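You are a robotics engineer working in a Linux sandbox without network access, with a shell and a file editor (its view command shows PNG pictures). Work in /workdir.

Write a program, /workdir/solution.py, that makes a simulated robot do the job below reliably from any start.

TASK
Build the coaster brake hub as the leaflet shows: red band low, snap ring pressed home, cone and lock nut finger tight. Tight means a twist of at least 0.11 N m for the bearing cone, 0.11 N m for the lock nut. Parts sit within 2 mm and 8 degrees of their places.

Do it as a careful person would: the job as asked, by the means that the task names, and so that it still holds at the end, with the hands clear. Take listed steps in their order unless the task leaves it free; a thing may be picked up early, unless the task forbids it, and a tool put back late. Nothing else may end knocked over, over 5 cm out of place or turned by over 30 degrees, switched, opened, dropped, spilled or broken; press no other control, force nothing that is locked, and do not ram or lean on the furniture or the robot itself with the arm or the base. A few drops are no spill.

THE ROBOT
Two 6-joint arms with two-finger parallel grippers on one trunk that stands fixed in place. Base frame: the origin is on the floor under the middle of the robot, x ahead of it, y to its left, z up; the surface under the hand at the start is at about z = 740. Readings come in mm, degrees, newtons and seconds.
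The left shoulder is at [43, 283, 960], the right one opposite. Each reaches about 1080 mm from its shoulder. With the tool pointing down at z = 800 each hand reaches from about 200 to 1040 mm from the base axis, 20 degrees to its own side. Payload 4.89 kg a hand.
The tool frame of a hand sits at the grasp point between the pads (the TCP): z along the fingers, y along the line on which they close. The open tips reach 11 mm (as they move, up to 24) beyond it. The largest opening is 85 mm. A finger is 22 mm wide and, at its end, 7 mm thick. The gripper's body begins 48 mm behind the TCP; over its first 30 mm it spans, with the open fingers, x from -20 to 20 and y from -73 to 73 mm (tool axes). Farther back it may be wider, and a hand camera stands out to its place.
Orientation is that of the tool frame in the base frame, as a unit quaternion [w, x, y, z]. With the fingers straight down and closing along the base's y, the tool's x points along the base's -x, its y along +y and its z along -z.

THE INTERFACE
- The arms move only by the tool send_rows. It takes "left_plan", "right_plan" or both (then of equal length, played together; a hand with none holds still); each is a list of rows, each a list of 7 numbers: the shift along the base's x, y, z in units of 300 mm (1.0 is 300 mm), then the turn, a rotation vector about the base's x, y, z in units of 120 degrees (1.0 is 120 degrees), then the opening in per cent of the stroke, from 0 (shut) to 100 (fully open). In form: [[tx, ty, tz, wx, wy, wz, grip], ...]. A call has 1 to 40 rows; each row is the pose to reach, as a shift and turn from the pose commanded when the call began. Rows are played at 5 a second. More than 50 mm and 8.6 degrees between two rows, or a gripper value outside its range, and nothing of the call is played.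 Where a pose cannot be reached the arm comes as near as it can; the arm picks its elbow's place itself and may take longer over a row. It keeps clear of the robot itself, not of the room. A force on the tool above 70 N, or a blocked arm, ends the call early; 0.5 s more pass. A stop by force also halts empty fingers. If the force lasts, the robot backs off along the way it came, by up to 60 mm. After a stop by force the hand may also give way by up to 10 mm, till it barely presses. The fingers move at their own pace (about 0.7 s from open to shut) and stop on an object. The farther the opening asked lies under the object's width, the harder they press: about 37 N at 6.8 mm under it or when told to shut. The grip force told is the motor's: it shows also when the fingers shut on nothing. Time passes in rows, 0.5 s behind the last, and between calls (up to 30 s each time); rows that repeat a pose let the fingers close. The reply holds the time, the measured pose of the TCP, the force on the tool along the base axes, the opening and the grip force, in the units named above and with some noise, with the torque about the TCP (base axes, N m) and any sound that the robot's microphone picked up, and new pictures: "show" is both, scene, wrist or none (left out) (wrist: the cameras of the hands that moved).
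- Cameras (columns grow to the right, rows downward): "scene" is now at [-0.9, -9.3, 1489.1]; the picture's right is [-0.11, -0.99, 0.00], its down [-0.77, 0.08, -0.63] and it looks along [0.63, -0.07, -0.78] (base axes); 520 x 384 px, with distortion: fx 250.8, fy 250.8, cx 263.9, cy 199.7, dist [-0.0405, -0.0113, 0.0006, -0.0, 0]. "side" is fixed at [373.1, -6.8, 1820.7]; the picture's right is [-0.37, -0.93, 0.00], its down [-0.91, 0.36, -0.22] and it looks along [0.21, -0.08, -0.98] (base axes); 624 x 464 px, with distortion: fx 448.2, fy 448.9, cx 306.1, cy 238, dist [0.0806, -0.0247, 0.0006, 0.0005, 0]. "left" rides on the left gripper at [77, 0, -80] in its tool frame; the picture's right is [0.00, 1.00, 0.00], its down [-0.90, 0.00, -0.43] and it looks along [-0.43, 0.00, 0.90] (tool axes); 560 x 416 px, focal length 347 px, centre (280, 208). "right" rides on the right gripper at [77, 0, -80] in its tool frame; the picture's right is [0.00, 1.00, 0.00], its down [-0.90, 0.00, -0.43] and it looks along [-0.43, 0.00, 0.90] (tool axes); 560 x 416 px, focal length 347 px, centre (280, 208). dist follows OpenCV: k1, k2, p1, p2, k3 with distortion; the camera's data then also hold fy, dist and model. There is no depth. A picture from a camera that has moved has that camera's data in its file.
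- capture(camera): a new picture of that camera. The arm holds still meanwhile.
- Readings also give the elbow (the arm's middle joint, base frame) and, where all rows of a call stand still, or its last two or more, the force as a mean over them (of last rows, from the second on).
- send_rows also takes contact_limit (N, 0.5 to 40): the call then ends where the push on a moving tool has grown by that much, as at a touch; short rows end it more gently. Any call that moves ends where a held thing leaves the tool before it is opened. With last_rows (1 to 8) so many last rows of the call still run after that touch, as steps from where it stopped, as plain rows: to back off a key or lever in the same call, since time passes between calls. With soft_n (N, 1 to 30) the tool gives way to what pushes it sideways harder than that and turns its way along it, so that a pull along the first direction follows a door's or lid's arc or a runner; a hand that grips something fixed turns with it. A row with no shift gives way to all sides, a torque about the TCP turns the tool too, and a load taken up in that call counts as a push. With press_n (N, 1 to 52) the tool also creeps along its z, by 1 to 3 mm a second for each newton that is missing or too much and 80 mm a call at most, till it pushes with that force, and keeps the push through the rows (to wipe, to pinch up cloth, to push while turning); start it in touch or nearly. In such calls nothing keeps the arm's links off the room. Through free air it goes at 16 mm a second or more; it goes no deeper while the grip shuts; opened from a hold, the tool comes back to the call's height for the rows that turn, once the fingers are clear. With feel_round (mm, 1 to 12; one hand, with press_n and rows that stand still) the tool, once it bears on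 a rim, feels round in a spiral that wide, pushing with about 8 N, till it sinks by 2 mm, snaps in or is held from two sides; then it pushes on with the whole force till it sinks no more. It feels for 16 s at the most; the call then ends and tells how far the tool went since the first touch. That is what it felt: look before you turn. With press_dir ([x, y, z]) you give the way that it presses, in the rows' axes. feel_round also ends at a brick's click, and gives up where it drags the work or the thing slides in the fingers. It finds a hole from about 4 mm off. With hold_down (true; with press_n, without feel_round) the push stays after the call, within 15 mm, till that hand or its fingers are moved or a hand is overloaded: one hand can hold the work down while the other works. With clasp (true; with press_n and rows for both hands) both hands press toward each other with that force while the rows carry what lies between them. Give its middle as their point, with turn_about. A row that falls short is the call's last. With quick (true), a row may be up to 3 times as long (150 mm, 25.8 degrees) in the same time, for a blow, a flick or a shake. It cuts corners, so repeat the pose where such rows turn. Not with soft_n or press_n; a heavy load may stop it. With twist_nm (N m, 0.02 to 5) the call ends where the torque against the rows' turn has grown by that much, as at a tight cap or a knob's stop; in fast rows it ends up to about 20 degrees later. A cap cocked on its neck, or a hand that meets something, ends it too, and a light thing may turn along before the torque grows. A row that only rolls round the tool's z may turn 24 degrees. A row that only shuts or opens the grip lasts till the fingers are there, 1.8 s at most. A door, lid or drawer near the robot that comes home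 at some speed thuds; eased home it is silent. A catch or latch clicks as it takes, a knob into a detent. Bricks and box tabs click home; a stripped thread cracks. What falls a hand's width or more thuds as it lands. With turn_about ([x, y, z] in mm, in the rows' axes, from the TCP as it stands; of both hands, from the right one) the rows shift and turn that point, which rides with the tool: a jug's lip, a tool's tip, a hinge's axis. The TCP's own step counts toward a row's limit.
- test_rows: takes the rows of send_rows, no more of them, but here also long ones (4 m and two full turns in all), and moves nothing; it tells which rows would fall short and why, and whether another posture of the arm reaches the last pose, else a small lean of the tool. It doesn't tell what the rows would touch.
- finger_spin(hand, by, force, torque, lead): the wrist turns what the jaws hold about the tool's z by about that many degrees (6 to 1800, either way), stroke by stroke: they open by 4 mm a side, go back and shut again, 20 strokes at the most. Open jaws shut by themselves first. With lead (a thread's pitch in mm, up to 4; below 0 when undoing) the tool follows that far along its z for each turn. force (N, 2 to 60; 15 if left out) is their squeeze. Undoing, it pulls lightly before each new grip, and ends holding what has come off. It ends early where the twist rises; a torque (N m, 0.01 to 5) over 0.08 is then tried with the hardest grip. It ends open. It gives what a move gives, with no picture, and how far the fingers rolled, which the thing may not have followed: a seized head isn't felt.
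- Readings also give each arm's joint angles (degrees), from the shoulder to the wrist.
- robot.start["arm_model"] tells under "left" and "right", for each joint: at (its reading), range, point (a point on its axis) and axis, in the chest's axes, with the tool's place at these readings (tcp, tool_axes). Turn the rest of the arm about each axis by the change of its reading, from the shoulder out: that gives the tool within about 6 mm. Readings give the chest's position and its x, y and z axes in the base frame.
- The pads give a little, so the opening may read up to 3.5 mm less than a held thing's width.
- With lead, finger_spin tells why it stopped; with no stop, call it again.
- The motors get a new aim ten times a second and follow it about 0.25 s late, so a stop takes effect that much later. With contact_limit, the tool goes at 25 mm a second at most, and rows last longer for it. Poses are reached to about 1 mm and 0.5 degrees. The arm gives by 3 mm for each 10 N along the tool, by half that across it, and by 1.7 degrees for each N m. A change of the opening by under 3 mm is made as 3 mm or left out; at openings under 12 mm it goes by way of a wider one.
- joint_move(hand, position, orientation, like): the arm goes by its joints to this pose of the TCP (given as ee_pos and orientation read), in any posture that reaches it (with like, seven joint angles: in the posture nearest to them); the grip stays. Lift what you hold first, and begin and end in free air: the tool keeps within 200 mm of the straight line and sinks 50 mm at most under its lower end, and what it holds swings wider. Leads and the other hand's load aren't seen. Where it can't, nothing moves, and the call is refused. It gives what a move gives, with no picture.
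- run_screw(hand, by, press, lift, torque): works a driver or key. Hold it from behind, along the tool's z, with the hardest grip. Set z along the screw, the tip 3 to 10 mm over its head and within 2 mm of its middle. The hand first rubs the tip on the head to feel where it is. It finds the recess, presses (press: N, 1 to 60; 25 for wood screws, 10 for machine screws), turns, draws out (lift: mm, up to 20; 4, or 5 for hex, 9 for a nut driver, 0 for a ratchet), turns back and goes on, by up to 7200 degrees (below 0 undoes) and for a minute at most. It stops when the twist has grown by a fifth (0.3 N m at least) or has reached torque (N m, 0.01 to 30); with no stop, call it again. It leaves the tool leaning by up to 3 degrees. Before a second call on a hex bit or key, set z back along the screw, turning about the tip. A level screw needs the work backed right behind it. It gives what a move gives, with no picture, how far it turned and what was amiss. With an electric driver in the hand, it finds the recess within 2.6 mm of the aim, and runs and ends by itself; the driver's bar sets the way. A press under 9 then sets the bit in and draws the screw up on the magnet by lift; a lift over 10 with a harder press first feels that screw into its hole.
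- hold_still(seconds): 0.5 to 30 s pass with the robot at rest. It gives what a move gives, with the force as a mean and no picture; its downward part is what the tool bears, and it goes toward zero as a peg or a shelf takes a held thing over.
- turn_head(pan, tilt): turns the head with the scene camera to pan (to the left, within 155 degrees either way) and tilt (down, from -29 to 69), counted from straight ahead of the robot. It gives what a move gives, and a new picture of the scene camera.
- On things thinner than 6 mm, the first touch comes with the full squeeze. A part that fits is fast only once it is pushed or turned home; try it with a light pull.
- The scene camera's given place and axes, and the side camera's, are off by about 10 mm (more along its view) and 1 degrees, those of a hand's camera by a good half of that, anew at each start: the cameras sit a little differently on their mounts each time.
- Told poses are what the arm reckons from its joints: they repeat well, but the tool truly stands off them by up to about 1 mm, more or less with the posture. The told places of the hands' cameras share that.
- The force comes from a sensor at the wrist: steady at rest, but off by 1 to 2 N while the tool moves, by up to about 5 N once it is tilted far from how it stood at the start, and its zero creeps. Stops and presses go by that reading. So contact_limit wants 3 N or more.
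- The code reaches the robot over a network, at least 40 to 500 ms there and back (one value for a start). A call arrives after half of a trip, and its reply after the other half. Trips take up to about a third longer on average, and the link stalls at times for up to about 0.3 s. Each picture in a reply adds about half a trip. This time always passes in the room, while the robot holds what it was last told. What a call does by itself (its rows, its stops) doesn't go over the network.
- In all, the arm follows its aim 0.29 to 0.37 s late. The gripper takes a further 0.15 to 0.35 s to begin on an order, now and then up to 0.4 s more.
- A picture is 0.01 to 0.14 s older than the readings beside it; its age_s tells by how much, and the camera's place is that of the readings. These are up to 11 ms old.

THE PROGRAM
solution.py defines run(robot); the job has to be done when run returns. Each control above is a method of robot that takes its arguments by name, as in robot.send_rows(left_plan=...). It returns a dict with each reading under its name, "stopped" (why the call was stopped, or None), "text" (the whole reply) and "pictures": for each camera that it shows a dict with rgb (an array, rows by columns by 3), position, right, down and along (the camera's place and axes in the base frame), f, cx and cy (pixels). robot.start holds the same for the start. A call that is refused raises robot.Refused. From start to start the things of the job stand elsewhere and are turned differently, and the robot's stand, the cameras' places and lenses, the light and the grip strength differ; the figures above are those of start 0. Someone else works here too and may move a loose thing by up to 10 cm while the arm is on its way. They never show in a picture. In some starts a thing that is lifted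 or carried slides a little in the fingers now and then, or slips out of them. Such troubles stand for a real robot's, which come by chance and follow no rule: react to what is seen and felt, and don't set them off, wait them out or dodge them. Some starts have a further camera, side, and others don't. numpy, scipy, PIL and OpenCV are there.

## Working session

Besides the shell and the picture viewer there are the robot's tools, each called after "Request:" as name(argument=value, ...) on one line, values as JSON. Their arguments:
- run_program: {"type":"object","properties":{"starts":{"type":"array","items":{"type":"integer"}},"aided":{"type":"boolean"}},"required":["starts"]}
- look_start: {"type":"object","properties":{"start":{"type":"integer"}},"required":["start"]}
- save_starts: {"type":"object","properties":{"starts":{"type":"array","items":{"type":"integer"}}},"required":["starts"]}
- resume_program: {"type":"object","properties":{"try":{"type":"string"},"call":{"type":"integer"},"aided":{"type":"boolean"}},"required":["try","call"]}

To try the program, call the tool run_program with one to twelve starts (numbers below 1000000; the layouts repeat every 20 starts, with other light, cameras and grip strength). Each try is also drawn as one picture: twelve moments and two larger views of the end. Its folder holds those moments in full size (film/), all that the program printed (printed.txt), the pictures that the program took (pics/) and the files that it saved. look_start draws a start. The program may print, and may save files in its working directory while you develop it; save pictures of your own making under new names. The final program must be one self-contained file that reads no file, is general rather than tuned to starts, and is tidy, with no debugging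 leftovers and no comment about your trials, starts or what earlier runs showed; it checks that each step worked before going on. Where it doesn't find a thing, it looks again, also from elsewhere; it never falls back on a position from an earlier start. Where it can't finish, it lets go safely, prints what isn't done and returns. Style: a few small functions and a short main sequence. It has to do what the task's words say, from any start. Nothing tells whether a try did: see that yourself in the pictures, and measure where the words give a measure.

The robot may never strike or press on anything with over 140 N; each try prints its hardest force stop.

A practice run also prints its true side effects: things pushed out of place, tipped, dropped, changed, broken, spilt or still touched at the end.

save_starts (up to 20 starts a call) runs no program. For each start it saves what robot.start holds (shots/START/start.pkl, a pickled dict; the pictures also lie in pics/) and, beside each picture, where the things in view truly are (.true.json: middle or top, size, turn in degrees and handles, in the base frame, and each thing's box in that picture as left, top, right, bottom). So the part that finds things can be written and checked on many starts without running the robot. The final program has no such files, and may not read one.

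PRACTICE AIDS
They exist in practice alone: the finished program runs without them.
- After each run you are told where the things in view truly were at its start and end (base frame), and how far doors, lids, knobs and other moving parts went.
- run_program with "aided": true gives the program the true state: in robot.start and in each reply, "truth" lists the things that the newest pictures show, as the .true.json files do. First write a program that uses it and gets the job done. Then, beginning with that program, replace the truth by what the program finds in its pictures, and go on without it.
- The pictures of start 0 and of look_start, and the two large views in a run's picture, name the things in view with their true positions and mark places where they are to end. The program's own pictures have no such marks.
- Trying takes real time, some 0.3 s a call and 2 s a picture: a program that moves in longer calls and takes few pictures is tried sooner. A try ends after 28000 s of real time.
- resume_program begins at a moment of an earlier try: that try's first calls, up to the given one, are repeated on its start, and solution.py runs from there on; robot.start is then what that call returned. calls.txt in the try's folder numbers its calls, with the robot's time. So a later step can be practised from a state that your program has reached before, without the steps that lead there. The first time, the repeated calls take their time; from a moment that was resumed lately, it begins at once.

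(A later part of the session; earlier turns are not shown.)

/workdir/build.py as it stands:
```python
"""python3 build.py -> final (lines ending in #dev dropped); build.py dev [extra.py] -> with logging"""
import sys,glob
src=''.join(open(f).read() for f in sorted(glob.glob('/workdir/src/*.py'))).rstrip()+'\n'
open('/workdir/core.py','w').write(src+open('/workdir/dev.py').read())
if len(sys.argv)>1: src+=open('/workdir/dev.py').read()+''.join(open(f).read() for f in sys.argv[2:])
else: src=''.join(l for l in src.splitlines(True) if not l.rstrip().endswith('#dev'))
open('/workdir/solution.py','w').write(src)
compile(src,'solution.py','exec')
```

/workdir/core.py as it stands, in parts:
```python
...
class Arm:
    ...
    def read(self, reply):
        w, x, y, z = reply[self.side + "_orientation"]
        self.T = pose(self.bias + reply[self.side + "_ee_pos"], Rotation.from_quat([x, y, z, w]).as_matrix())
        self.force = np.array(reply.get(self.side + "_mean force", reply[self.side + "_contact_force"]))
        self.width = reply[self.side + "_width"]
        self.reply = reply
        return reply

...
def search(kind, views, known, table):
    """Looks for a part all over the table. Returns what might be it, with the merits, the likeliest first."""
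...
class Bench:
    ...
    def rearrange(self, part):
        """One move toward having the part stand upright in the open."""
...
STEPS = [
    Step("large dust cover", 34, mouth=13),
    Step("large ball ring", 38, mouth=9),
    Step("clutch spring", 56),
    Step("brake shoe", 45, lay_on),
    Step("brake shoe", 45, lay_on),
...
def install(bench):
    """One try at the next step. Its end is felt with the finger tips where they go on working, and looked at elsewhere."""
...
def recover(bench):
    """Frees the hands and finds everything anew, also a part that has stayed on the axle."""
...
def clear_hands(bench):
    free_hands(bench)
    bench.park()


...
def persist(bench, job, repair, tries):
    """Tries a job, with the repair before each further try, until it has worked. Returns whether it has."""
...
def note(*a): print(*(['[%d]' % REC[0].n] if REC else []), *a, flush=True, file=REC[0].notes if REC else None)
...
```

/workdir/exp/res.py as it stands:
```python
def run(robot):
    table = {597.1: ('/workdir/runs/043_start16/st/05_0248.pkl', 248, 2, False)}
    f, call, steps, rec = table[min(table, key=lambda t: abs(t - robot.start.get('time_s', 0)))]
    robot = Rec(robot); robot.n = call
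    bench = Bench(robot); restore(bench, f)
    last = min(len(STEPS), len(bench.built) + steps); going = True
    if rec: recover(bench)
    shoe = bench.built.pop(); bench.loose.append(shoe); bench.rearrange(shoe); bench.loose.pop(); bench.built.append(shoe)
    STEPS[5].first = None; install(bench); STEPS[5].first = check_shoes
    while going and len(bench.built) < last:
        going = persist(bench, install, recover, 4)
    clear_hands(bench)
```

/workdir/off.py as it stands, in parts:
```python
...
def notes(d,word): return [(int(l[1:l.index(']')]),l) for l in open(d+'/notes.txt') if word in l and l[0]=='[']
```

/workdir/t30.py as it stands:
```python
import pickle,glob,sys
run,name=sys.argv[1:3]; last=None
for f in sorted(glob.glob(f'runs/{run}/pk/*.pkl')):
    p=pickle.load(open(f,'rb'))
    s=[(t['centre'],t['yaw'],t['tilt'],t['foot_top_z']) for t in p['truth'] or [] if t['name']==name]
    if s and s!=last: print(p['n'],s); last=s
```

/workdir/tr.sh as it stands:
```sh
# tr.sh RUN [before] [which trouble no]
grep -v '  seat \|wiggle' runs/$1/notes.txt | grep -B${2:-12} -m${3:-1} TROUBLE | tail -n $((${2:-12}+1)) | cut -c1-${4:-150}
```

```bash
cd /workdir && echo "--- 24 a"; bash tr.sh 047_start24 16 1 200; echo "--- 26 a"; bash tr.sh 047_start26 8 1 200; echo "--- 26 b"; bash tr.sh 047_start26 22 2 200; echo '--- 26 nut'; grep -v '  seat \|wiggle' runs/047_start26/notes.txt | grep -A14 'STEP 14' | cut -c1-220
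```

```text
--- 24 a
[328]    sink  0.4 [ 0.8  0.9 -2.5]
[329]    settle 0.45 [-0.2  -0.06 33.28]
[330]    sink  1.2 [0.5 0.1 0.3]
[339]   seated 0.61 [0.61 0.52 0.51] [ 0.98  0.5  -0.49] [-0.    0.04  0.4 ] [([551.0, -10.0, 813.0], -10.0, 0, [778.0, 848.0])]
[339]     through 0.13 [0.77 0.64]
[339] STEP 7 large ball ring t=698
[344]   inspect 1.47 [718.91 324.51 765.  ] [1.05 0.03 0.  ] tilt 0.0 yaw -66 ['1.28/0', '0.94/1', '0.76/9', '0.71/16']
[344]   plan left pitch 0 width 40 held [ 0.    0.   24.95] yaws 24 -30 tilts 0 0 [551.16 -10.58 846.5 ]
[347]   hover [1.   0.77] [-0.34  0.16  0.  ]
[349]    sink  0.3 [-0.7  0.3  0.6]
[350]    sink  -0.1 [-0.3  0.6  0.6]
[351]   grip 40.0 [ 0.72 -0.67 -0.35] [-0.11  0.54  0.59]
[354]   in hand 0.63 (slid 0.66) [ 0.77 -0.03 -0.02] [-0.05 -0.17 -0.  ] width 39.6  [(array([-1.22,  0.06, -0.58]), 0)]
[356]    sink  0.5 [0.  0.2 0.3]
[358]    settle 0.5 [-0.25  0.1   5.62]
[359]    sink  the force on the tool changed 2.0 [0.3 0.7 1.2]
[360] TROUBLE the left arm was stopped: stopped in row 3 (left hand): the force on the tool passed its limit at 70 N (the readings are from after the stop); the commanded pose is now the measured one
--- 26 a
[232]    sink  -0.2 [ 1.6 -2.2  0.7]
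[233]    sink  -0.4 [ 1.1 -1.6  1. ]
[234]   grip 31.1 [-0.15  0.48 -0.62] [ 1.25 -1.76  0.98]
[234]   way out [4. 0. 0.]
[239]   in hand 0.47 (slid 0.54) [ 0.16 -0.35  0.35] [0.01 0.1  0.05] width 31.1  [(array([ 0.06,  1.47, -1.34]), 0)]
[241]    sink  the force on the tool changed 2.2 [ 1.4 -1.9  1.8]
[248]   inspect 1.38 [474.94  42.98 753.  ] [0.94 0.98 0.  ] tilt 0.0 yaw 144 ['1.35/0', '1.34/0', '1.13/0', '1.05/5']
[248]   plan right pitch -14 width 32 held [ 5.03  0.   35.64] yaws 144 0 tilts 14 14 [650.7   39.72 785.  ]
[252] TROUBLE the brake shoe is no longer where it was
--- 26 b
[410]   in hand 0.33 (slid 0.46) [ 0.04 -0.44  0.03] [ 0.05 -0.46 -0.  ] width 46.6  [(array([ 0.53,  0.71, -1.04]), 1)]
[414]    settle 0.55 [ -0.14  -0.19 120.73]
[415]    sink  0.0 [-0.3  0.7 -2.8]
[415]    settle 0.35 [ 0.06  0.11 33.03]
[416]    sink  2.6 [-0.9 -0.2  2.9]
[425]   seated 0.63 [0.63 0.54 0.54] [-0.1   0.45 -0.22] [-0.05 -0.14 -0.12] [([651.0, 40.0, 813.0], 63.0, 0, [778.0, 848.0])]
[425]     through 0.15 [0.76 0.64]
[425] STEP 7 large ball ring t=964
[430]   inspect 1.52 [697.24 286.99 765.  ] [ 0.66 -0.15  0.  ] tilt 0.0 yaw -119 ['1.33/0', '1.10/0', '0.74/10']
[430]   plan left pitch 0 width 40 held [ 0.    0.   24.95] yaws 1 -15 tilts 0 0 [650.7   39.72 846.5 ]
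[433]   hover [1.  0.8] [-0.03 -0.02  0.  ]
[435]    sink  0.3 [ 0.2 -0.3  0.5]
[436]    sink  -0.1 [-0.1 -0.7  0.5]
[437]   grip 39.6 [ 0.13 -0.19 -0.35] [-0.01 -0.69  0.62]
[440]   in hand 0.59 (slid 0.61) [ 0.63 -0.03 -0.01] [-0.03 -0.11 -0.  ] width 39.6  [(array([-0.86, -0.11, -0.32]), 0)]
[442]    sink  0.1 [ 0.2 -1.1  0.4]
[444]    settle 0.5 [-0.33 -0.07  5.11]
[445]    sink  0.4 [-0.9 -0.4  8.2]
[450]    sink  -0.2 [ 0.6 -0.7  0.6]
[451]    settle 0.35 [ 0.25 -0.25  9.76]
[452]    sink  the force on the tool changed 6.0 [ 0.6 -1.1  0.8]
[452]    top 3.5
[536] TROUBLE the large ball ring does not lie on its seat
--- 26 nut
[879] STEP 14 lock nut t=1984
[886]   inspect 1.49 [ 590.86 -277.7   762.  ] [-1.14  0.21  0.  ] tilt 0.0 yaw -58 ['1.49/0', '1.28/0', '1.28/0', '1.26/0']
[886]   plan right pitch 0 width 19 held [ 0.    0.   27.37] yaws 2 30 tilts 0 0 [650.7   39.72 885.  ]
[889]   hover [1.   0.65] [-0.06  0.    0.  ]
[891]    sink  -0.5 [ 0.5  0.3 -0.4]
[892]    sink  0.7 [ 0.1  0.3 -0.5]
[893]   grip 19.2 [-0.03 -0.05  0.53] [ 0.16  0.31 -0.47]
[896]   in hand 0.60 (slid 0.63) [1.41 0.12 0.04] [-0.01  0.03  0.  ] width 18.9  [(array([ 1.43,  0.29, -1.91]), 1)]
[898]    settle 0.45 [-0.28  0.34 14.47]
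[899]    sink  the force on the tool changed 14.9 [-1.1 -0.1  0.6]
[924]    sink  2.6 [-1.6 -1.3  3.6]
[931]    sink  0.1 [-0.6  0.2 -0.6]
[931]    settle 0.35 [ 0.18 -0.23  0.13]
[932]    spin [-0.82 -0.53 -2.67] 28.9 None ['fingers rolled: 900.0']
[935]    sink  0.0 [-1.2  0.6 -0.5]
```

```bash
cd /workdir && cat src/c_arm.py src/b_kit.py
```

```text
# ---------------------------------------------------------------- the arms

DOWN = pose(axes=np.diag([-1.0, 1.0, -1.0]))
CAMERA = pose((77, 0, -80), np.array([[0, 1, 0], [-0.9025, 0, -0.4307], [-0.4307, 0, 0.9025]]).T)

# How far ahead the left arm's links have to stay of the trunk and of the other arm at rest: y, and the least x there.
ROBOT_FRONT = (-560, -380, -200, 200, 330), (570, 330, 220, 200, -500)


def hand_pose(at, yaw, pitch=0.0):
    """The fingers point down; a positive pitch lifts them toward the yaw's direction, the camera trailing."""
    return pose(at) @ turn(yaw * Z) @ turn(-pitch * Y) @ DOWN


def tip_reach(width):
    """How far the finger tips lie beyond the TCP."""
    return np.sqrt(57.15 ** 2 - (width / 2 - 5) ** 2) - 32.6


@functools.lru_cache(200)
def hand_balls(width):
    """Balls (x, y, z, radius) that fill the hand, in the tool frame."""
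    def fill(a, b, half, radius):
        line = np.linspace(a, b, int(np.hypot(*np.subtract(a, b)) / max(radius, 3)) + 2)
        return [(x, y, z, radius) for x in np.linspace(-half, half, int(2 * half / max(radius, 4.5)) + 1) for y, z in line]

    y, tip = width / 2, tip_reach(width)
    knuckle = (56 + 0.12 * width, -60 - 0.24 * width)
    finger = np.array(fill((y + 3.5, tip - 3.5), (y + 3.5, tip - 34), 7.5, 3.5) + fill((y + 0.5, tip - 0.5), (y + 6.5, tip - 0.5), 10, 0.5)
                      + fill((y + 9, tip - 10), (y + 9, tip - 36), 5, 4) + fill((y + 7.5, tip - 43), (y + 25, tip - 49), 9, 7)
                      + fill((y + 11, tip - 56), (13, -78), 13, 7) + fill((y + 25, tip - 50), knuckle, 11, 8)
                      + fill(knuckle, (30, -88), 9, 10))
    palm = fill((-20, -58), (20, -58), 11, 10) + fill((-30, -80), (30, -80), 0, 20)
    wrist = [(0, 0, z, 40) for z in range(-128, -280, -25)] + [(x, y, -105, 12) for x, y in polar(26, np.arange(0, 360, 30))]
    wrist += [(x, y, z, 12) for x, y in polar(43, np.arange(90, 271, 22.5)) for z in (-90, -110, -130)]
    camera = [(83, y, -97, 18) for y in (-4, 4)] + [(x, 0, -139 + x / 2, 8) for x in (45, 55, 65)]
    return np.r_[finger, finger * [1, -1, 1, 1], palm, wrist, camera]


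def clearance(points, radii, bodies, limit):
    """Per row of balls, their least gap to the table and the bodies, up to the limit."""
    bottom = points[..., 2] - radii
    gap = np.minimum(bottom.min(1) - TABLE, limit)
    for body in bodies:
        middle = body.middle
        row, ball = np.nonzero(bottom - middle[2] - abs(body.T[2, :3]) @ (body.shape.high - body.shape.middle) < gap[:, None])
        near = np.linalg.norm(points[row, ball] - middle, axis=1) - body.shape.radius - radii[ball] < gap[row]
        if near.any():
            np.minimum.at(gap, row[near], body.distance(points[row[near], ball[near]]) - radii[ball[near]])
    return gap


class Arm:
    def __init__(self, robot, side):
        self.robot, self.side, self.sign = robot, side, 1 if side == "left" else -1
        self.mount, self.bias, self.table_tint = np.zeros(6), np.zeros(3), None
        self.read(robot.start)
        self.aim, self.opening, self.astray = self.T, 85.0, False
        self.held, self.overhang, self.tried = None, 0.0, []
        self.heights = itertools.cycle((1045, 1020, 980))

    def call(self, control, **options):
        try:
            return getattr(self.robot, control)(**options)
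        except self.robot.Refused as refusal:
            raise Failed("%s was refused: %s" % (control, refusal))

    def read(self, reply):
        w, x, y, z = reply[self.side + "_orientation"]
        self.T = pose(self.bias + reply[self.side + "_ee_pos"], Rotation.from_quat([x, y, z, w]).as_matrix())
        self.force = np.array(reply.get(self.side + "_mean force", reply[self.side + "_contact_force"]))
        self.width = reply[self.side + "_width"]
        self.reply = reply
        return reply

    def posture(self, T):
        """For a stack of tool poses: the leeway to the arm's limits, the last joint's angle, and points along the links."""
        def dot(a, b):
            return np.sum(a * b, -1)

        base, tool = np.array([60, 420 * self.sign, 960]), T[:, :3, 2]
        wrist = T[:, :3, 3] - 242 * tool - base
        bearing = np.arctan2(wrist[:, 1], wrist[:, 0]) + self.sign * np.arcsin(134 / np.maximum(np.hypot(*wrist.T[:2]), 134))
        out = np.c_[np.cos(bearing), np.sin(bearing), 0 * bearing]
        across = np.cross(Z, out)
        link = unit(np.cross(tool, across))
        joint = wrist - 100 * link
        x, z = dot(joint, out), joint[:, 2]
        bend = np.arccos(np.clip((x * x + z * z - 425 ** 2 - 392 ** 2) / (2 * 425 * 392), -1, 1))
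        shoulder = np.arctan2(x, z) - np.arctan2(392 * np.sin(bend), 425 + 392 * np.cos(bend))
        nod = np.degrees(shoulder + bend + np.arctan2(link[:, 2], dot(link, out)))
        roll = np.degrees(np.arctan2(dot(np.cross(link, T[:, :3, 0]), tool), -dot(T[:, :3, 0], link)))
        elbow = 425 * (np.sin(shoulder)[:, None] * out + np.cos(shoulder)[:, None] * Z)
        inward = -self.sign * across
        forearm_end = joint - 127 * inward
        lines = ((elbow + 7 * inward, forearm_end, 9), (forearm_end - 20 * inward, joint, 4), (joint - 20 * link, wrist, 4))
        links = base + np.concatenate([np.linspace(a, b, n, axis=1) for a, b, n in lines], 1)
        camera = np.linalg.norm(links[:, :13] - (T[:, :3, :3] @ [83, 0, -97] + T[:, :3, 3])[:, None], axis=-1).min(1)
        ahead = (links[..., 0] - np.interp(self.sign * links[..., 1], *ROBOT_FRONT)).min(1)
        return np.minimum.reduce([np.degrees(bend) - 14, 155 - np.degrees(bend), 215 - nod, nod + 20, 68 - abs(angle(tool, across) - 90),
                                  168 - abs(roll), (camera - 90) / 2, ahead / 2]), roll, links

    def room(self, poses, bodies, width=None, held=None, limit=20.0):
        """The clearance of arm, hand and held part at each tool pose; far below zero where the arm cannot take it."""
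        T, hand = np.array(poses).reshape(-1, 4, 4), hand_balls(self.opening if width is None else width)
        if held is not None:
            hand = np.r_[hand, np.pad(apply(held.T, held.shape.points[::3]), ((0, 0), (0, 1)))]
        leeway, _, links = self.posture(T)
        fine = leeway > min(self.posture(self.aim[None])[0][0] - 2, 0)
        points = np.concatenate([hand[:, :3] @ T[fine, :3, :3].transpose(0, 2, 1) + T[fine, None, :3, 3], links[fine]], 1)
        gaps = np.full(len(T), -99.0)
        gaps[fine] = clearance(points, np.r_[hand[:, 3], np.full(links.shape[1], 50.0)], bodies, limit)
        return gaps

    def between(self, A, B, step=45.0, turn_step=8.0):
        """Poses from A (left out) to B, rolling the way that the last joint allows."""
        lean = [swing(-Z, T[:3, 2]) for T in (A, B)]
        yaw = [heading(-(inv(s) @ T)[:3, 0]) for s, T in zip(lean, (A, B))]
        roll = self.posture(np.array([A, B]))[1]
        spin = roll[1] - roll[0] + wrap(yaw[1] - yaw[0] - roll[1] + roll[0])
        lean = [rotvec(s) for s in lean]
        count = int(max(np.linalg.norm(B[:3, 3] - A[:3, 3]) / step, 1.15 * np.hypot(spin, np.linalg.norm(lean[1] - lean[0])) / turn_step)) + 1
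        return [pose(A[:3, 3] * (1 - s) + B[:3, 3] * s) @ turn(lean[0] * (1 - s) + lean[1] * s) @ hand_pose((0, 0, 0), yaw[0] + s * spin)
                for s in np.arange(1, count + 1) / count]

    def play(self, poses, **options):
        """Sends the poses as rows. Returns why the arm stopped early, or None."""
        for first in range(0, len(poses), 40):
            part = poses[first:first + 40]
            rows = [[*((T[:3, 3] - self.aim[:3, 3]) / 300).tolist(), *(rotvec(T @ inv(self.aim)) / 120).tolist(), self.opening / 0.85]
                    for T in part]
            reply = self.read(self.call("send_rows", **{self.side + "_plan": rows}, **options))
            self.aim = part[-1]
            if reply["stopped"] or "press_n" in options:
                self.aim, self.astray = self.T, True
            if reply["stopped"]:
                return reply["stopped"]
        return None

    def line(self, goal, step=45.0, rest=1, **options):
        return self.play(self.between(self.aim, goal, step) + [goal] * rest, **options)

    def go(self, goal, step=45.0):
        """A straight move through free air, corrected until the arm is there."""
        for _ in range(3):
            self.check(self.line(goal, step, rest=2))
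            if self.arrived():
                return
        raise Failed("the %s arm does not reach its goal" % self.side)

    def check(self, stopped):
        if stopped:
            raise Failed("the %s arm was stopped: %s" % (self.side, stopped))

    def arrived(self):
        """After a free move: brings the reckoned aim in line with the readings."""
        shift, spin = self.T[:3, 3] - self.aim[:3, 3], rotvec(self.T @ inv(self.aim))
        there = np.linalg.norm(shift) < (0.7 if self.astray else 1.6) and np.linalg.norm(spin) < (0.25 if self.astray else 0.5)
        if not there:
            self.aim = self.T
        self.astray = False
        return there

    def clear(self, A, B, bodies, need):
        """Whether the straight way from A to B keeps the gap that need asks for at each of its poses."""
        path = np.array(self.between(A, B, 12, 6))
        smooth = np.abs(np.diff(self.posture(path)[1])).max(initial=0) < 40
        return smooth and (self.room(path, bodies, held=self.held) >= need(path[:, :3, 3])).all()

    def route(self, goal, bodies):
        """Waypoints of a clear way to the goal, or None."""
        def ways_out(T, gap):
            """Waypoints from T up to the height: straight, or first back along the tool, toward open ground, or righting the tool."""
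            inward = (np.array([520, 170 * self.sign, 0]) - T[:3, 3]) * [1, 1, 0]
            for back, pull, righted in ((0, 0, 0), (50, 0, 0), (0, 0.3, 0), (50, 0.6, 0), (50, 0.3, 1)):
                first = shifted(T, -back * T[:3, 2])
                top = turn(righted * rotvec(swing(T[:3, 2], -Z)), first[:3, 3]) @ first
                way = [T, first, shifted(top, pull * inward + max(height - first[2, 3], 0) * Z)]
                if all(self.clear(A, B, bodies, lambda at: gap) for A, B in zip(way, way[1:])):
                    yield [T] + [B for A, B in zip(way, way[1:]) if np.linalg.norm(A - B) > 1]

        def need(at):
            return np.minimum.reduce([np.minimum(gap + 0.15 * np.linalg.norm(at - T[:3, 3], axis=1), 14) for T, gap in ends])

        ends = [(T, min(0.75 * gap - 0.7, 12)) for T, gap in zip((self.aim, goal), self.room([self.aim, goal], bodies, held=self.held))]
        if ends[1][1] < -0.7:
            return None
        for height in (850, 890, 920, 945, 970, 1000, 1050, 1100):
            for out, back in itertools.product(*(itertools.islice(ways_out(*end), 2 + 3 * (height > 990)) for end in ends)):
                if self.clear(out[-1], back[-1], bodies, need):
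                    return out[1:] + back[::-1]
        return None

    def travel(self, goal, bodies):
        stops = self.route(goal, bodies)
        if stops is None:
            raise Failed("the %s arm finds no clear way" % self.side)
        self.check(self.play([T for A, B in zip([self.aim] + stops, stops) for T in self.between(A, B) + [B]] + [goal]))
        if not self.arrived():
            self.go(goal)

    def settle(self, goal):
        """Brings the tool closer over the goal than a plain move does."""
        for near_enough in (0.35, 0.45, 0.5, 0.55, 0.6, 0.7, 0.8):
            miss = (self.T - goal)[:3, 3] * [1, 1, 0]
            if np.linalg.norm(miss) < near_enough:
                break
            self.check(self.line(shifted(self.aim, -0.6 * miss)))
        note('   settle', near_enough, (self.T - goal)[:3, 3])  #dev

    def sink(self, height, step=4.0, push=8):
        """Goes straight down to the height, or till it touches. Returns how far above that height it is."""
        stopped = self.line(shifted(self.aim, (height - self.T[2, 3]) * Z), step, contact_limit=push)
        if stopped and "left the tool" in stopped:
            self.check(stopped)
        note('   sink', (stopped or '')[30:60], '%.1f' % (self.T[2, 3] - height), self.force)  #dev
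        return self.T[2, 3] - height

    def wiggle(self, centre):
        """Slides about on the rim that the tool or its load bears on, until that sinks in or is held from all sides.
        Returns whether it has sunk."""
        rim, free = self.T[2, 3], self.force[:2]
        for radius, count in ((0.9, 6), (1.8, 10), (2.7, 12)):
            blocked = 0
            for way in np.arange(count) * 360 / count:
                self.check(self.line(pose((*(centre[:2, 3] + polar(radius, way)), rim - 1.8), centre[:3, :3]), rest=2))
                note('     wiggle', radius, way, (self.T - centre)[:2, 3], '%.1f' % (self.T[2, 3] - rim), self.force)  #dev
                if self.T[2, 3] < rim - 0.8:
                    return True
                blocked += np.linalg.norm(self.force[:2] - free) > 5
            if blocked > count / 2:
                break
        return False

    def rise(self, by, step=12.0):
        """Goes straight up with empty fingers."""
        goal = shifted(self.aim, by * Z)
        if self.line(goal, step):
            self.go(goal, step)

    def grip(self, opening):
        self.opening = float(np.clip(opening, 0, 85))
        self.play([self.aim] * 3)

    def spin(self, **options):
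        reply = self.read(self.call("finger_spin", hand=self.side, **options))
        self.aim, self.opening, self.astray = self.T, self.width, True
        return reply

    def holds(self):
        """Whether the fingers still bear on the part that they took."""
        return self.held is not None and self.width > self.opening + 3

    def photo(self):
        return View(self.call("capture", camera=self.side)["pictures"][self.side], self)


# ---------------------------------------------------------------- the kit

def notched(radius, depth, width):
    """A round outline that steps in by depth at three places."""
    half, inner = (np.degrees(np.arcsin(width / 2 / r)) for r in (radius, radius - depth))
    return np.concatenate([np.r_[polar(radius - depth, np.array([a - inner, a + inner])),
                                 polar(radius, np.linspace(a + half, a + 120 - half, 18))] for a in (0, 120, 240)])


def toothed():
    tooth = ((31.0, -1.6), (31.0, 1.6), (26.8, 5.4), (25.5, 10.0), (25.5, 15.7), (26.8, 20.3))
    return np.array([polar(r, a + k) for k in np.arange(14) * 360 / 14 for r, a in tooth])


# The parts that have a seat on a board: where that is in the board's frame, and the radius of its pedestal.
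SEATS = {
    "ring board": [("hub sprocket", (87.5, 12.5, 24), 20), ("large dust cover", (87.5, -82.5, 22), 17.3),
                   ("small dust cover", (-87.5, 7.5, 22), 19.7), ("large ball ring", (-2.5, -82.5, 22), 16),
                   ("large ball ring", (2.5, 87.5, 22), 16), ("small ball ring", (-2.5, 7.5, 22), 9), ("snap ring", (-87.5, -82.5, 22), 18.5)],
    "parts board": [("lock nut", (65, -87.5, 18), 7.5)],
}
PEDESTALS = {board: [(12, at[2], circle(radius, at[:2])) for _, at, radius in seats] for board, seats in SEATS.items()}
NOTCHES, TABS = notched(17.1, 2.4, 6.8), notched(17.6, 2.6, 5)
SHOE_ARC = np.linspace(-75, 75, 26)
ARM_OUTLINE = [(15, -12.7), (88, -7), (94, 0), (88, 7), (15, 12.7)]
SHAPES = {
    "fixture": Shape((0, 6, rectangle(-60, 60, -35, 35)), (6, 30, rectangle(-22, 22, -18, 18)), (30, 34, 22),
                     (30, 34, ARM_OUTLINE, circle(3, (82.5, 0))), (34, 43.5, 13.5), (43.5, 56, 11), (56, 155.3, 4.75),
                     *[(6, 7.5, circle(5, (x, y))) for x in (-47.5, 47.5) for y in (-23, 23)], spacing=3),
    "ring board": Shape((0, 12, rectangle(-127.5, 127.5, -122.5, 122.5)), *PEDESTALS["ring board"], spacing=8),
    "parts board": Shape((0, 12, rectangle(-110, 110, -122.5, 122.5)), *PEDESTALS["parts board"], (12, 22, circle(7.5, (-75, -2.5))),
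                         *[(12, 28, circle(4.2, at)) for at in ((-52, 83), (-75, -87.5), (-5, -87.5))], spacing=8),
    "leaflet": Shape((-210, 210, [(0, 0), (165, 0), (152, 264)]), spacing=10),
    "large dust cover": Shape((0, 4, 26, 14.3)),
    "large ball ring": Shape((0, 6, 15, 14), (2.4, 3.6, 19.8, 14)),
    "clutch spring": Shape((0, 14, 7.5, 5.9), spacing=1.5),
    "brake shoe": Shape((0, 26, np.r_[polar(16.5, SHOE_ARC), polar(11.5, SHOE_ARC[::-1])]), spacing=1.5),
    "clutch cone": Shape((0, 4, 11, 8.85), (4, 24, 15.3, 8.85)),
    "hub shell": Shape((0, 4, 23.4, 20.5), (4, 9, 23.4, 17), (9, 11.5, 29, 17), (11.5, 58.5, 21.5, 17), (58.5, 61, 29, 17),
                       (61, 66, 23.4, 17), (66, 70, 23.4, 20.5), spacing=3, painted=[(circle(21.5), z) for z in (22, 28)]),
    "driver": Shape((0, 16, 8.2, 5.5), (16, 20, 10.8, 5.5), (20, 26.7, 13, 5.5), (26.7, 29.5, 20.5, 5.5),
                    (29.5, 37, NOTCHES, 5.5), (37, 40, NOTCHES, 12.2)),
    "small dust cover": Shape((0, 3, 24, 17.7)),
    "hub sprocket": Shape((0, 3, toothed(), TABS)),
    "snap ring": Shape((0, 3.5, 21, 17.5)),
    "small ball ring": Shape((0, 5, 7.8, 7), (2, 3, 11.5, 7), spacing=1.5),
    "bearing cone": Shape((0, 11, 12, 5.15), spacing=1.5),
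    "lock nut": Shape((0, 8, polar(10.97, np.arange(0, 360, 60.0)), 5.15), spacing=1.5),
}
KEYS = {"driver": Shape(spacing=0.7, painted=[(NOTCHES, 40)]), "hub sprocket": Shape(spacing=0.7, painted=[(TABS, 3)])}

# A line along which the pads may bear on a part: the width there, its lowest and highest z, its x, and the frame that it is given in.
Grip = collections.namedtuple("Grip", "width low high x frame", defaults=(0, np.eye(4)))
ENDWISE = {kind: pose(shape.middle[2] * Z, np.array([Y, Z, X]).T) for kind, shape in SHAPES.items()}
GRIPS = {
    "large dust cover": [Grip(52, 0, 4)],
    "large ball ring": [Grip(40, 2, 5.4)],
    "clutch spring": [Grip(16, 0, 14), Grip(14, 0, 7.5, 0, ENDWISE["clutch spring"])],
    "brake shoe": [Grip(32, 0, 26, 4.3), Grip(26, 11.5, 16.5, 0, ENDWISE["brake shoe"])],
    "clutch cone": [Grip(31, 5, 24), Grip(24, 0, 11, 0, ENDWISE["clutch cone"])],
    "hub shell": [Grip(47, 61, 70), Grip(43, 15, 55), Grip(70, 10, 23.4, 0, ENDWISE["hub shell"])],
    "driver": [Grip(34, 30, 39), Grip(16.4, 0, 16), Grip(40.5, 0, 8.2, 0, ENDWISE["driver"])],
    "small dust cover": [Grip(48, 0, 3)],
    "hub sprocket": [Grip(61, 0, 3)],
    "snap ring": [Grip(42, 0, 3.5)],
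    "small ball ring": [Grip(23, 1, 4)],
    "bearing cone": [Grip(24, 0, 11), Grip(11, 0, 12, 0, ENDWISE["bearing cone"])],
    "lock nut": [Grip(19, 0, 8), Grip(22, 0, 8, 0, turn(30 * Z))],
}
SPINS = {"brake shoe": [0], "hub sprocket": np.arange(14) * 360 / 14, "lock nut": np.arange(0, 360, 60)}
PHASES = {"lock nut": (0, 20, 40), "hub sprocket": (0, 9, 17)}

# The parts whose two ends look different, and the tilts at which a part may lie or lean.
TWO_FACED = ("clutch cone", "hub shell", "driver")
LYING = {"clutch spring": [90], "brake shoe": [90], "clutch cone": [90, 180], "hub shell": [90, 180], "driver": [65, 180],
         "bearing cone": [90], "lock nut": [90]}
LEANING = {kind: [15, 35] if shape.high[2] < 0.5 * shape.high[0] else [15] for kind, shape in SHAPES.items()}
GROUND = ("ring board", "parts board", "fixture")
METALS = {"brake shoe": "copper", "clutch spring": "brass", "driver": "brass", "snap ring": "brass"}
# Per material: middles and spreads of log(red / green), log(blue / green) and log(green), all against the table's paint.
COLOURS = {
    "table": [((0, 0, 0), (0.035, 0.03, 0.35)), ((-0.04, -0.02, -0.7), (0.05, 0.05, 0.35)), ((0.13, -0.02, 0.1), (0.1, 0.03, 0.25))],
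    "wood": [((0.29, -0.1, 0.3), (0.035, 0.035, 0.3)), ((0.33, -0.18, -0.25), (0.04, 0.06, 0.3))],
    "steel": [((0.16, 0.19, -0.2), (0.05, 0.07, 0.8)), ((0.06, 0.1, -1.7), (0.12, 0.14, 0.45)), ((0.65, 0.08, -0.4), (0.25, 0.08, 0.5))],
    "brass": [((0.35, -0.58, -0.1), (0.07, 0.22, 0.6))],
    "copper": [((0.6, -0.37, -0.5), (0.11, 0.17, 0.55))],
}
```

```bash
cd /workdir && python3 t30.py 047_start17 'clutch cone' | head -8 | cut -c1-150; echo; python3 t30.py 047_start22 'brake shoe' | sed -n 1,12p | cut -c1-190; echo; cat > t34.py <<'EOF'
import glob,re,sys
step=sys.argv[1]
for f in sorted(glob.glob('runs/04[2-9]*/notes.txt')+glob.glob('runs/0[5-9]*/notes.txt')):
    L=open(f).read().split('\n'); 
    for i,l in enumerate(L):
        if 'STEP %s '%step in l:
            j=next((k for k in range(i+1,len(L)) if 'STEP' in L[k]),len(L))
            seg=L[i:j]; out=[]; on=False; w=0
            for s in seg:
                if 'in hand' in s:
                    on=True; m=re.search(r'array\(\[(.*?)\]\)',s); out.append('err(%s)'%(re.sub(' +','',m.group(1)) if m else '?')); continue
                if not on: continue
                if 'wiggle' in s: w+=1; continue
                if w: out.append('W%d'%w); w=0
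                if ' sink ' in s:
                    m=re.search(r'(-?[\d.]+) \[(.*)\]',s); out.append(('!' if 'force' in s else '')+m.group(1)+'/'+m.group(2).split()[-1])
                elif ' top ' in s: out.append('top'+s.split()[-1])
                elif 'TROUBLE' in s: out.append('TROUBLE'+('70' if '70 N' in s else '')); break
            print(f.split('/')[1],' '.join(out))
EOF
python3 t34.py 7
```

```text
3 [([638.0, -99.0, 752.0], -86.0, 0, [740.0, 764.0])]
234 [([641.0, -102.0, 752.0], -84.0, 0, [740.0, 764.0])]
298 [([590.0, -129.0, 752.0], -87.0, 0, [740.0, 764.0])]
356 [([700.0, -110.0, 919.0], -41.0, 0, [907.0, 931.0])]
368 [([700.0, -110.0, 819.0], -41.0, 0, [807.0, 831.0])]

3 [([631.0, -355.0, 753.0], 34.0, 0, [740.0, 766.0]), ([665.0, -238.0, 753.0], -39.0, 0, [740.0, 766.0])]
189 [([717.0, -11.0, 921.0], -92.0, 0, [908.0, 934.0]), ([665.0, -238.0, 753.0], -39.0, 0, [740.0, 766.0])]
201 [([709.0, -10.0, 798.0], -92.0, 0, [785.0, 811.0]), ([665.0, -238.0, 753.0], -39.0, 0, [740.0, 766.0])]
223 [([709.0, -10.0, 798.0], -92.0, 0, [785.0, 811.0]), ([621.0, -165.0, 753.0], -45.0, 0, [740.0, 766.0])]
278 [([709.0, -10.0, 798.0], -92.0, 0, [785.0, 811.0]), ([684.0, -11.0, 920.0], 90.0, 0, [907.0, 934.0])]
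291 [([709.0, -10.0, 798.0], -91.0, 0, [785.0, 811.0]), ([691.0, -11.0, 798.0], 90.0, 0, [785.0, 811.0])]
336 [([710.0, -10.0, 798.0], -91.0, 0, [785.0, 811.0]), ([690.0, -11.0, 798.0], 90.0, 0, [785.0, 811.0])]
354 [([709.0, -10.0, 798.0], -91.0, 0, [785.0, 811.0]), ([690.0, -11.0, 798.0], 90.0, 0, [785.0, 811.0])]
577 [([710.0, -10.0, 798.0], -91.0, 0, [785.0, 811.0]), ([690.0, -11.0, 798.0], 90.0, 0, [785.0, 811.0])]
665 [([710.0, -10.0, 798.0], -91.0, 0, [785.0, 811.0]), ([690.0, -11.0, 798.0], 91.0, 0, [785.0, 811.0])]

042_start0 err(-0.5,0.94,0.14) -0.2/-0.1 0.2/-0.6 -0.0/-0.2 !2.7/0.6 top0.2
042_start3 err(-0.18,1.,-0.55) 0.2/-0.7 !2.3/0.2 W5 0.2/-0.5 !3.4/0.3 top0.9
043_start11 err(-0.16,-0.91,-0.46) 0.1/0.1 0.1/-0.2 -0.3/0.2 !2.5/0.9 top-0.0
043_start14 err(0.12,-0.74,-0.34) 0.2/0.1 1.0/1.6 0.5/0.8 !3.0/1.1 top0.5
043_start15 err(-0.5,1.4,-0.61) -0.5/0. 1.6/3.2 W8 TROUBLE70
043_start15 err(-1.34,1.07,-1.44) 0.1/0.2 !2.5/0.5 W7 0.3/0.1 !7.6/0.7 top5.1 W3 !3.5/1.
043_start16 err(-0.85,1.44,-0.76) -0.2/0. 0.6/0. -0.0/0.1 !3.0/-0.2 top0.5
043_start7 err(-0.25,-0.22,0.38) 0.0/0.9 1.2/3.5 W1 -0.0/0.8 !2.4/0.9 top-0.1
043_start8 err(0.13,-0.4,0.04) 0.5/0.6 !1.9/1.2 W1 0.4/0.9 !2.0/1.7 top-0.5
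047_start17 err(0.51,-0.04,-0.23) 0.2/0. 0.4/-0.1 0.1/0.2 !2.6/0.8 top0.1
047_start18 err(-1.09,0.23,-0.77) 0.6/0.1 0.0/1.3 -0.3/1. !2.7/1.4 top0.2
047_start21 err(0.27,-0.37,-0.65) -0.2/0.3 !2.2/1. W1 -0.3/0.3 !2.8/1.2 top0.3
047_start22 err(1.51,0.03,0.56) 0.2/0.6 0.0/0.6 0.3/0.8 !1.9/1.7 top-0.6
047_start24 err(-1.22,0.06,-0.58) 0.5/0.3 !2.0/1.2 TROUBLE70
047_start24 err(-0.81,0.92,-0.58) 0.4/0. 0.3/0.2 0.1/0.6 !2.9/1.3 top0.4
047_start26 err(-0.86,-0.11,-0.32) 0.1/0.4 0.4/8.2 -0.2/0.6 !6.0/0.8 top3.5 W84 TROUBLE
047_start26 
```

```bash
cd /workdir && grep -h 'force stops\|passed its limit' -r runs/*/notes.txt | cut -c1-175 | sort | uniq -c | sort -rn | head -12; grep -n -A22 '^\[359\]\|^359 \|^#359' runs/047_start24/log.txt | cut -c1-260 | head -50; sed -n 1,3p runs/047_start24/log.txt | cut -c1-200
```

```text
      1 [852]    spin [-2.61  0.28  9.38] the force on the tool passed its limit at 70 N (the readings are from after the stop); the commanded pose is now the measured one ['fingers r
      1 [360] TROUBLE the left arm was stopped: stopped in row 3 (left hand): the force on the tool passed its limit at 70 N (the readings are from after the stop); the commanded pose
      1 [338] TROUBLE the left arm was stopped: stopped in row 3 (left hand): the force on the tool passed its limit at 70 N (the readings are from after the stop); the commanded pose
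350:359 672 744.1 send_rows {'left_plan': 11, 'contact_limit': 4} [551.1, -11.5, 872.4] 39.6 [0.3, 0.7, 1.2] [-0.1, 0.04, 0.0] stopped in row 10 (left hand): the force on the tool changed by as much as was asked; the commanded pose now lies on the row's line, 
351-360 675 745.4 send_rows {'left_plan': 3} [553.3, -11.3, 871.9] 39.6 [1.2, 2.8, 0.2] [-0.29, 0.04, -0.02] stops so far: 1, the hardest at 70 N | stopped in row 3 (left hand): the force on the tool passed its limit at 70 N (the readings are from after the st
352-361 680 746.8 send_rows {'left_plan': 3} [552.1, -12.5, 872.5] 39.6 [-0.9, 0.8, 4.3] [-0.18, -0.02, -0.03] stops so far: 1, the hardest at 70 N
353-362 685 750.4 send_rows {'left_plan': 14, 'contact_limit': 25} [552.3, -11.6, 931.2] 39.6 [-0.2, 0.7, 0.1] [-0.09, -0.04, -0.02] stops so far: 1, the hardest at 70 N
354-363 689 754.5 send_rows {'left_plan': 16} [716.9, 323.9, 810.8] 39.6 [-0.2, 0.1, 0.7] [0.02, -0.04, -0.01] stops so far: 1, the hardest at 70 N
355-364 690 755.9 send_rows {'left_plan': 3} [718.6, 323.4, 812.0] 39.6 [-0.2, 0.3, 0.0] [-0.04, -0.04, -0.01] stops so far: 1, the hardest at 70 N
356-365 690 None capture {'camera': 'left'} None None None None taken
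357-366 693 758.2 send_rows {'left_plan': 4} [718.5, 324.9, 793.0] 39.6 [-0.5, 0.2, 1.2] [-0.02, -0.08, 0.0] stops so far: 1, the hardest at 70 N
358-367 696 761.0 send_rows {'left_plan': 10, 'contact_limit': 4} [718.7, 324.8, 786.9] 39.6 [0.1, 0.2, 1.1] [-0.01, 0.0, -0.01] stops so far: 1, the hardest at 70 N | stopped in row 10 (left hand): the force on the tool changed by as much as was asked; the co
359-368 697 762.6 send_rows {'left_plan': 3} [718.8, 324.8, 787.0] 47.5 [0.4, 0.2, 0.6] [-0.02, 0.04, -0.01] stops so far: 1, the hardest at 70 N
360-369 698 764.4 send_rows {'left_plan': 5} [718.8, 324.4, 801.8] 47.5 [-0.3, 0.2, 0.2] [-0.01, -0.04, -0.02] stops so far: 1, the hardest at 70 N
361-370 699 766.0 send_rows {'left_plan': 4} [718.6, 324.6, 826.9] 47.5 [-0.2, 0.2, 0.2] [-0.01, -0.04, -0.02] stops so far: 1, the hardest at 70 N
362-371 700 767.6 send_rows {'left_plan': 3} [718.5, 324.6, 826.9] 53.5 [-0.1, 0.1, 0.1] [0.01, -0.02, -0.02] stops so far: 1, the hardest at 70 N
363-372 701 770.2 send_rows {'left_plan': 9} [719.0, 324.3, 871.8] 53.5 [-0.2, 0.2, 0.0] [-0.03, -0.03, -0.03] stops so far: 1, the hardest at 70 N
364-373 702 771.6 send_rows {'right_plan': 3} [380.3, -558.9, 1100.1] 54.8 [0.4, 0.0, 0.0] [-0.01, 0.05, 0.01] stops so far: 1, the hardest at 70 N
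365-374 703 774.4 send_rows {'left_plan': 10} [439.5, 429.7, 1020.0] 53.5 [0.2, 0.1, 0.6] [-0.01, 0.01, -0.01] stops so far: 1, the hardest at 70 N
366-375 704 776.4 send_rows {'left_plan': 3} [439.6, 429.7, 1020.0] 85.2 [0.5, -0.2, 0.8] [0.03, 0.04, -0.02] stops so far: 1, the hardest at 70 N
367-376 705 None capture {'camera': 'left'} None None None None taken
368-377 706 779.2 send_rows {'left_plan': 9} [419.2, 119.6, 1019.9] 85.2 [0.3, 0.6, 1.0] [-0.08, 0.03, 0.0] stops so far: 1, the hardest at 70 N
369-378 707 None capture {'camera': 'left'} None None None None taken
370-379 708 781.7 send_rows {'left_plan': 7} [589.7, 49.7, 1019.4] 85.2 [-0.3, 0.0, 0.9] [0.01, -0.05, -0.01] stops so far: 1, the hardest at 70 N
371-380 709 None capture {'camera': 'left'} None None None None taken
372-381 710 785.2 send_rows {'left_plan': 12} [600.0, 229.7, 1020.1] 85.2 [-0.5, -0.2, 0.3] [0.06, -0.07, 0.0] stops so far: 1, the hardest at 70 N
1 1 3.2 send_rows {'right_plan': 12} [380.0, -559.6, 1099.8] 85.2 [-0.1, -0.7, 0.1] [0.09, -0.01, 0.0] 
2 2 5.4 send_rows {'left_plan': 7} [439.2, 429.8, 1044.9] 85.2 [0.1, -0.1, 0.9] [0.01, -0.03, 0.0] 
3 3 None capture {'camera': 'left'} None None None None taken
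```

```bash
cd /workdir && grep -v '  seat \|wiggle' runs/047_start26/notes.txt | grep -A16 'does not lie on its seat' | cut -c1-200; grep 'wiggle' runs/047_start26/notes.txt | sed -n 1,30p | cut -c1-80 | awk 'NR%3==1'
```

```text
[536] TROUBLE the large ball ring does not lie on its seat
[585]   found large ball ring 0.34 [653.64  85.52 754.91] tilt 31
[593]   seated 0.52 [0.52 0.46 0.41] [-0.32 -0.83  0.39] [ 0.28 -0.49 -0.34] [([648.0, 40.0, 849.0], -133.0, 6, [843.0, 855.0])]
[593]     through 0.37 [ 0. -0.]
[593] STEP 7 large ball ring t=1269
[596]    sink  -0.1 [ 0.2 -0.6  0.1]
[598]    settle 0.45 [-0.15 -0.35  9.96]
[599]    sink  the force on the tool changed 6.4 [ 0.9 -0.5  0.5]
[599]    top 3.9
[607]    sink  the force on the tool changed 2.7 [ 0.4 -0.7  0.9]
[610] STEP 8 driver t=1307
[615]   inspect 1.55 [781.4   77.67 760.  ] [0.59 0.27 0.  ] tilt 0.0 yaw 4 ['1.51/0', '1.11/0', '1.11/0', '1.03/17']
[615]   plan left pitch 0 width 34 held [ 0.    0.   53.78] yaws -11 -15 tilts 0 0 [650.7   39.72 823.5 ]
[619]   hover [1.   0.86] [-0.26 -0.09  0.  ]
[621]    sink  0.1 [ 0.5 -0.9  0.2]
[622]    sink  0.4 [ 0.3 -0.7  0.6]
[623]   grip 34.4 [0.2  0.2  0.22] [ 0.3  -0.76  0.51]
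[357]      wiggle 0.9 0.0 [1.42 0.12] 0.3 [-1.91  0.87  5.07]
[360]      wiggle 0.9 180.0 [0.22 0.42] 0.0 [-0.68 -0.04  4.67]
[363]      wiggle 1.8 0.0 [2.12 0.32] 0.0 [-2.82  0.8   5.57]
[366]      wiggle 1.8 108.0 [0.32 1.22] 0.0 [-0.26 -0.28  4.54]
[369]      wiggle 1.8 216.0 [-0.98 -0.38] -0.4 [-0.72  2.44  4.53]
[454]      wiggle 0.9 60.0 [0.95 0.15] -0.1 [-0.45 -0.9   3.93]
[457]      wiggle 0.9 240.0 [-0.25 -0.85] -0.1 [0.19 0.67 4.57]
[460]      wiggle 1.8 36.0 [ 1.45 -0.15] -0.1 [-0.65 -2.28  5.24]
[463]      wiggle 1.8 144.0 [-0.25  0.55] -0.2 [ 1.57 -1.08  5.26]
[466]      wiggle 1.8 252.0 [ 0.05 -1.35] -0.3 [0.79 0.78 3.26]
```

```bash
cd /workdir && cat res.py && python3 res.py 043_start16:248:2 && cat exp/res.py | cut -c1-200 | head -60
```

```text
"""python3 res.py RUN:CALL[:STEPS[:r]] ... : solution.py that goes on from the last dump at or before these calls (r = begin with recover)"""
import sys,glob,os
table={}
for spec in sys.argv[1:]:
    run,call,*more=spec.split(':'); call=int(call)
    f=max([f for f in glob.glob(f'/workdir/runs/{run}/st/*') if int(f[-8:-4])<=call],key=lambda f:int(f[-8:-4])); call=int(f[-8:-4])
    L=[l.split() for l in open(f'/workdir/runs/{run}/log.txt') if l.split()[0].isdigit() and int(l.split()[0])<=call and l.split()[2]!='None']
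    table[float(L[-1][2])]=(f,call,int(more[0]) if more else 99,len(more)>1); print(run,'call',call,L[-1][2],f[-11:])
open('/workdir/exp/res.py','w').write(f'''
def run(robot):
    table = {table!r}
    f, call, steps, rec = table[min(table, key=lambda t: abs(t - robot.start.get('time_s', 0)))]
    robot = Rec(robot); robot.n = call
    bench = Bench(robot); restore(bench, f)
    last = min(len(STEPS), len(bench.built) + steps); going = True
    if rec: recover(bench)
    while going and len(bench.built) < last:
        going = persist(bench, install, recover, 4)
    clear_hands(bench)
''')
os.system('cd /workdir && python3 build.py dev exp/res.py')
043_start16 call 248 597.1 05_0248.pkl

def run(robot):
    table = {597.1: ('/workdir/runs/043_start16/st/05_0248.pkl', 248, 2, False)}
    f, call, steps, rec = table[min(table, key=lambda t: abs(t - robot.start.get('time_s', 0)))]
    robot = Rec(robot); robot.n = call
    bench = Bench(robot); restore(bench, f)
    last = min(len(STEPS), len(bench.built) + steps); going = True
    if rec: recover(bench)
    while going and len(bench.built) < last:
        going = persist(bench, install, recover, 4)
    clear_hands(bench)
```

```bash
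cd /workdir && python3 - <<'EOF'
s=open('exp/res.py').read()
s=s.replace("    last = min(","""    shoe = bench.built.pop(); bench.loose.append(shoe); bench.rearrange(shoe); bench.loose.pop(); bench.built.append(shoe)
    STEPS[5].first = None
    try: install(bench)
    except Failed as e: note('HARNESS', e); recover(bench)
    STEPS[5].first = check_shoes
    last = 8; going = True
    while going and len(bench.built) < last:
        going = persist(bench, install, recover, 10)
    clear_hands(bench); return
    last = min(""")
open('exp/res.py','w').write(s)
EOF
python3 build.py dev exp/res.py
```

```text
(no output)
```

Request:
resume_program(try="043_start16", call=248, aided=true)

```text
start 16: the program ran to its end; ended at 1527 s after 411 calls; force stops 1, the hardest at 70 N; side effects: none; picture: runs/048_start16/film.png
truly, at the start (base frame, mm): large dust cover middle [449.0, 279.0, 764.0], turned -104.0 degrees; large ball ring middle [471.0, 366.0, 765.0], turned -104.0 degrees; clutch spring middle [830.0, -275.0, 747.0], turned 9.0 degrees; brake shoe middle [518.0, 95.0, 753.0], turned -61.0 degrees; brake shoe middle [825.0, -133.0, 747.0], turned -77.0 degrees; clutch cone middle [610.0, 0.0, 758.0], turned -152.0 degrees; hub shell middle [786.0, 25.0, 775.0], turned 61.0 degrees; large ball ring middle [634.0, 320.0, 765.0], turned -104.0 degrees; driver middle [633.0, -259.0, 772.0], turned -147.0 degrees; small dust cover middle [579.0, 427.0, 763.0], turned -104.0 degrees; hub sprocket middle [541.0, 256.0, 765.0], turned -104.0 degrees; small ball ring middle [558.0, 344.0, 764.0], turned -104.0 degrees; snap ring middle [492.0, 449.0, 764.0], turned -104.0 degrees; bearing cone middle [491.0, -173.0, 745.0],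 turned 180.0 degrees; lock nut middle [574.0, -243.0, 762.0], turned -96.0 degrees; ring board middle [550.0, 344.0, 753.0], turned -104.0 degrees
truly, at the end (base frame, mm): large dust cover middle [600.0, 40.0, 776.0], turned -149.0 degrees; large ball ring middle [600.0, 39.0, 781.0], turned -166.0 degrees; clutch spring middle [601.0, 39.0, 803.0], turned 99.0 degrees; brake shoe middle [610.0, 39.0, 798.0], turned -90.0 degrees; brake shoe middle [591.0, 39.0, 798.0], turned 93.0 degrees; clutch cone middle [600.0, 40.0, 819.0], turned -157.0 degrees; hub shell middle [600.0, 38.0, 813.0], turned 47.0 degrees; large ball ring middle [600.0, 39.0, 847.0], turned -133.0 degrees; driver middle [633.0, -259.0, 772.0], turned -147.0 degrees; small dust cover middle [579.0, 427.0, 763.0], turned -104.0 degrees; hub sprocket middle [541.0, 256.0, 765.0], turned -104.0 degrees; small ball ring middle [558.0, 344.0, 764.0], turned -104.0 degrees; snap ring middle [492.0, 449.0, 764.0], turned -104.0 degrees; bearing cone middle [491.0, -173.0, 745.0], turned 180.0 degrees; lock nut middle [574.0, -243.0, 762.0], turned -96.0 degrees; ring board middle [550.0, 344.0, 753.0], turned -104.0 degrees
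Trouble: a brake shoe has been knocked off.
Trouble: the left arm was stopped: stopped in row 3 (left hand): the force on the tool passed its limit at 70 N (the readings are from after the stop); the commanded pose is now the measured one.
```

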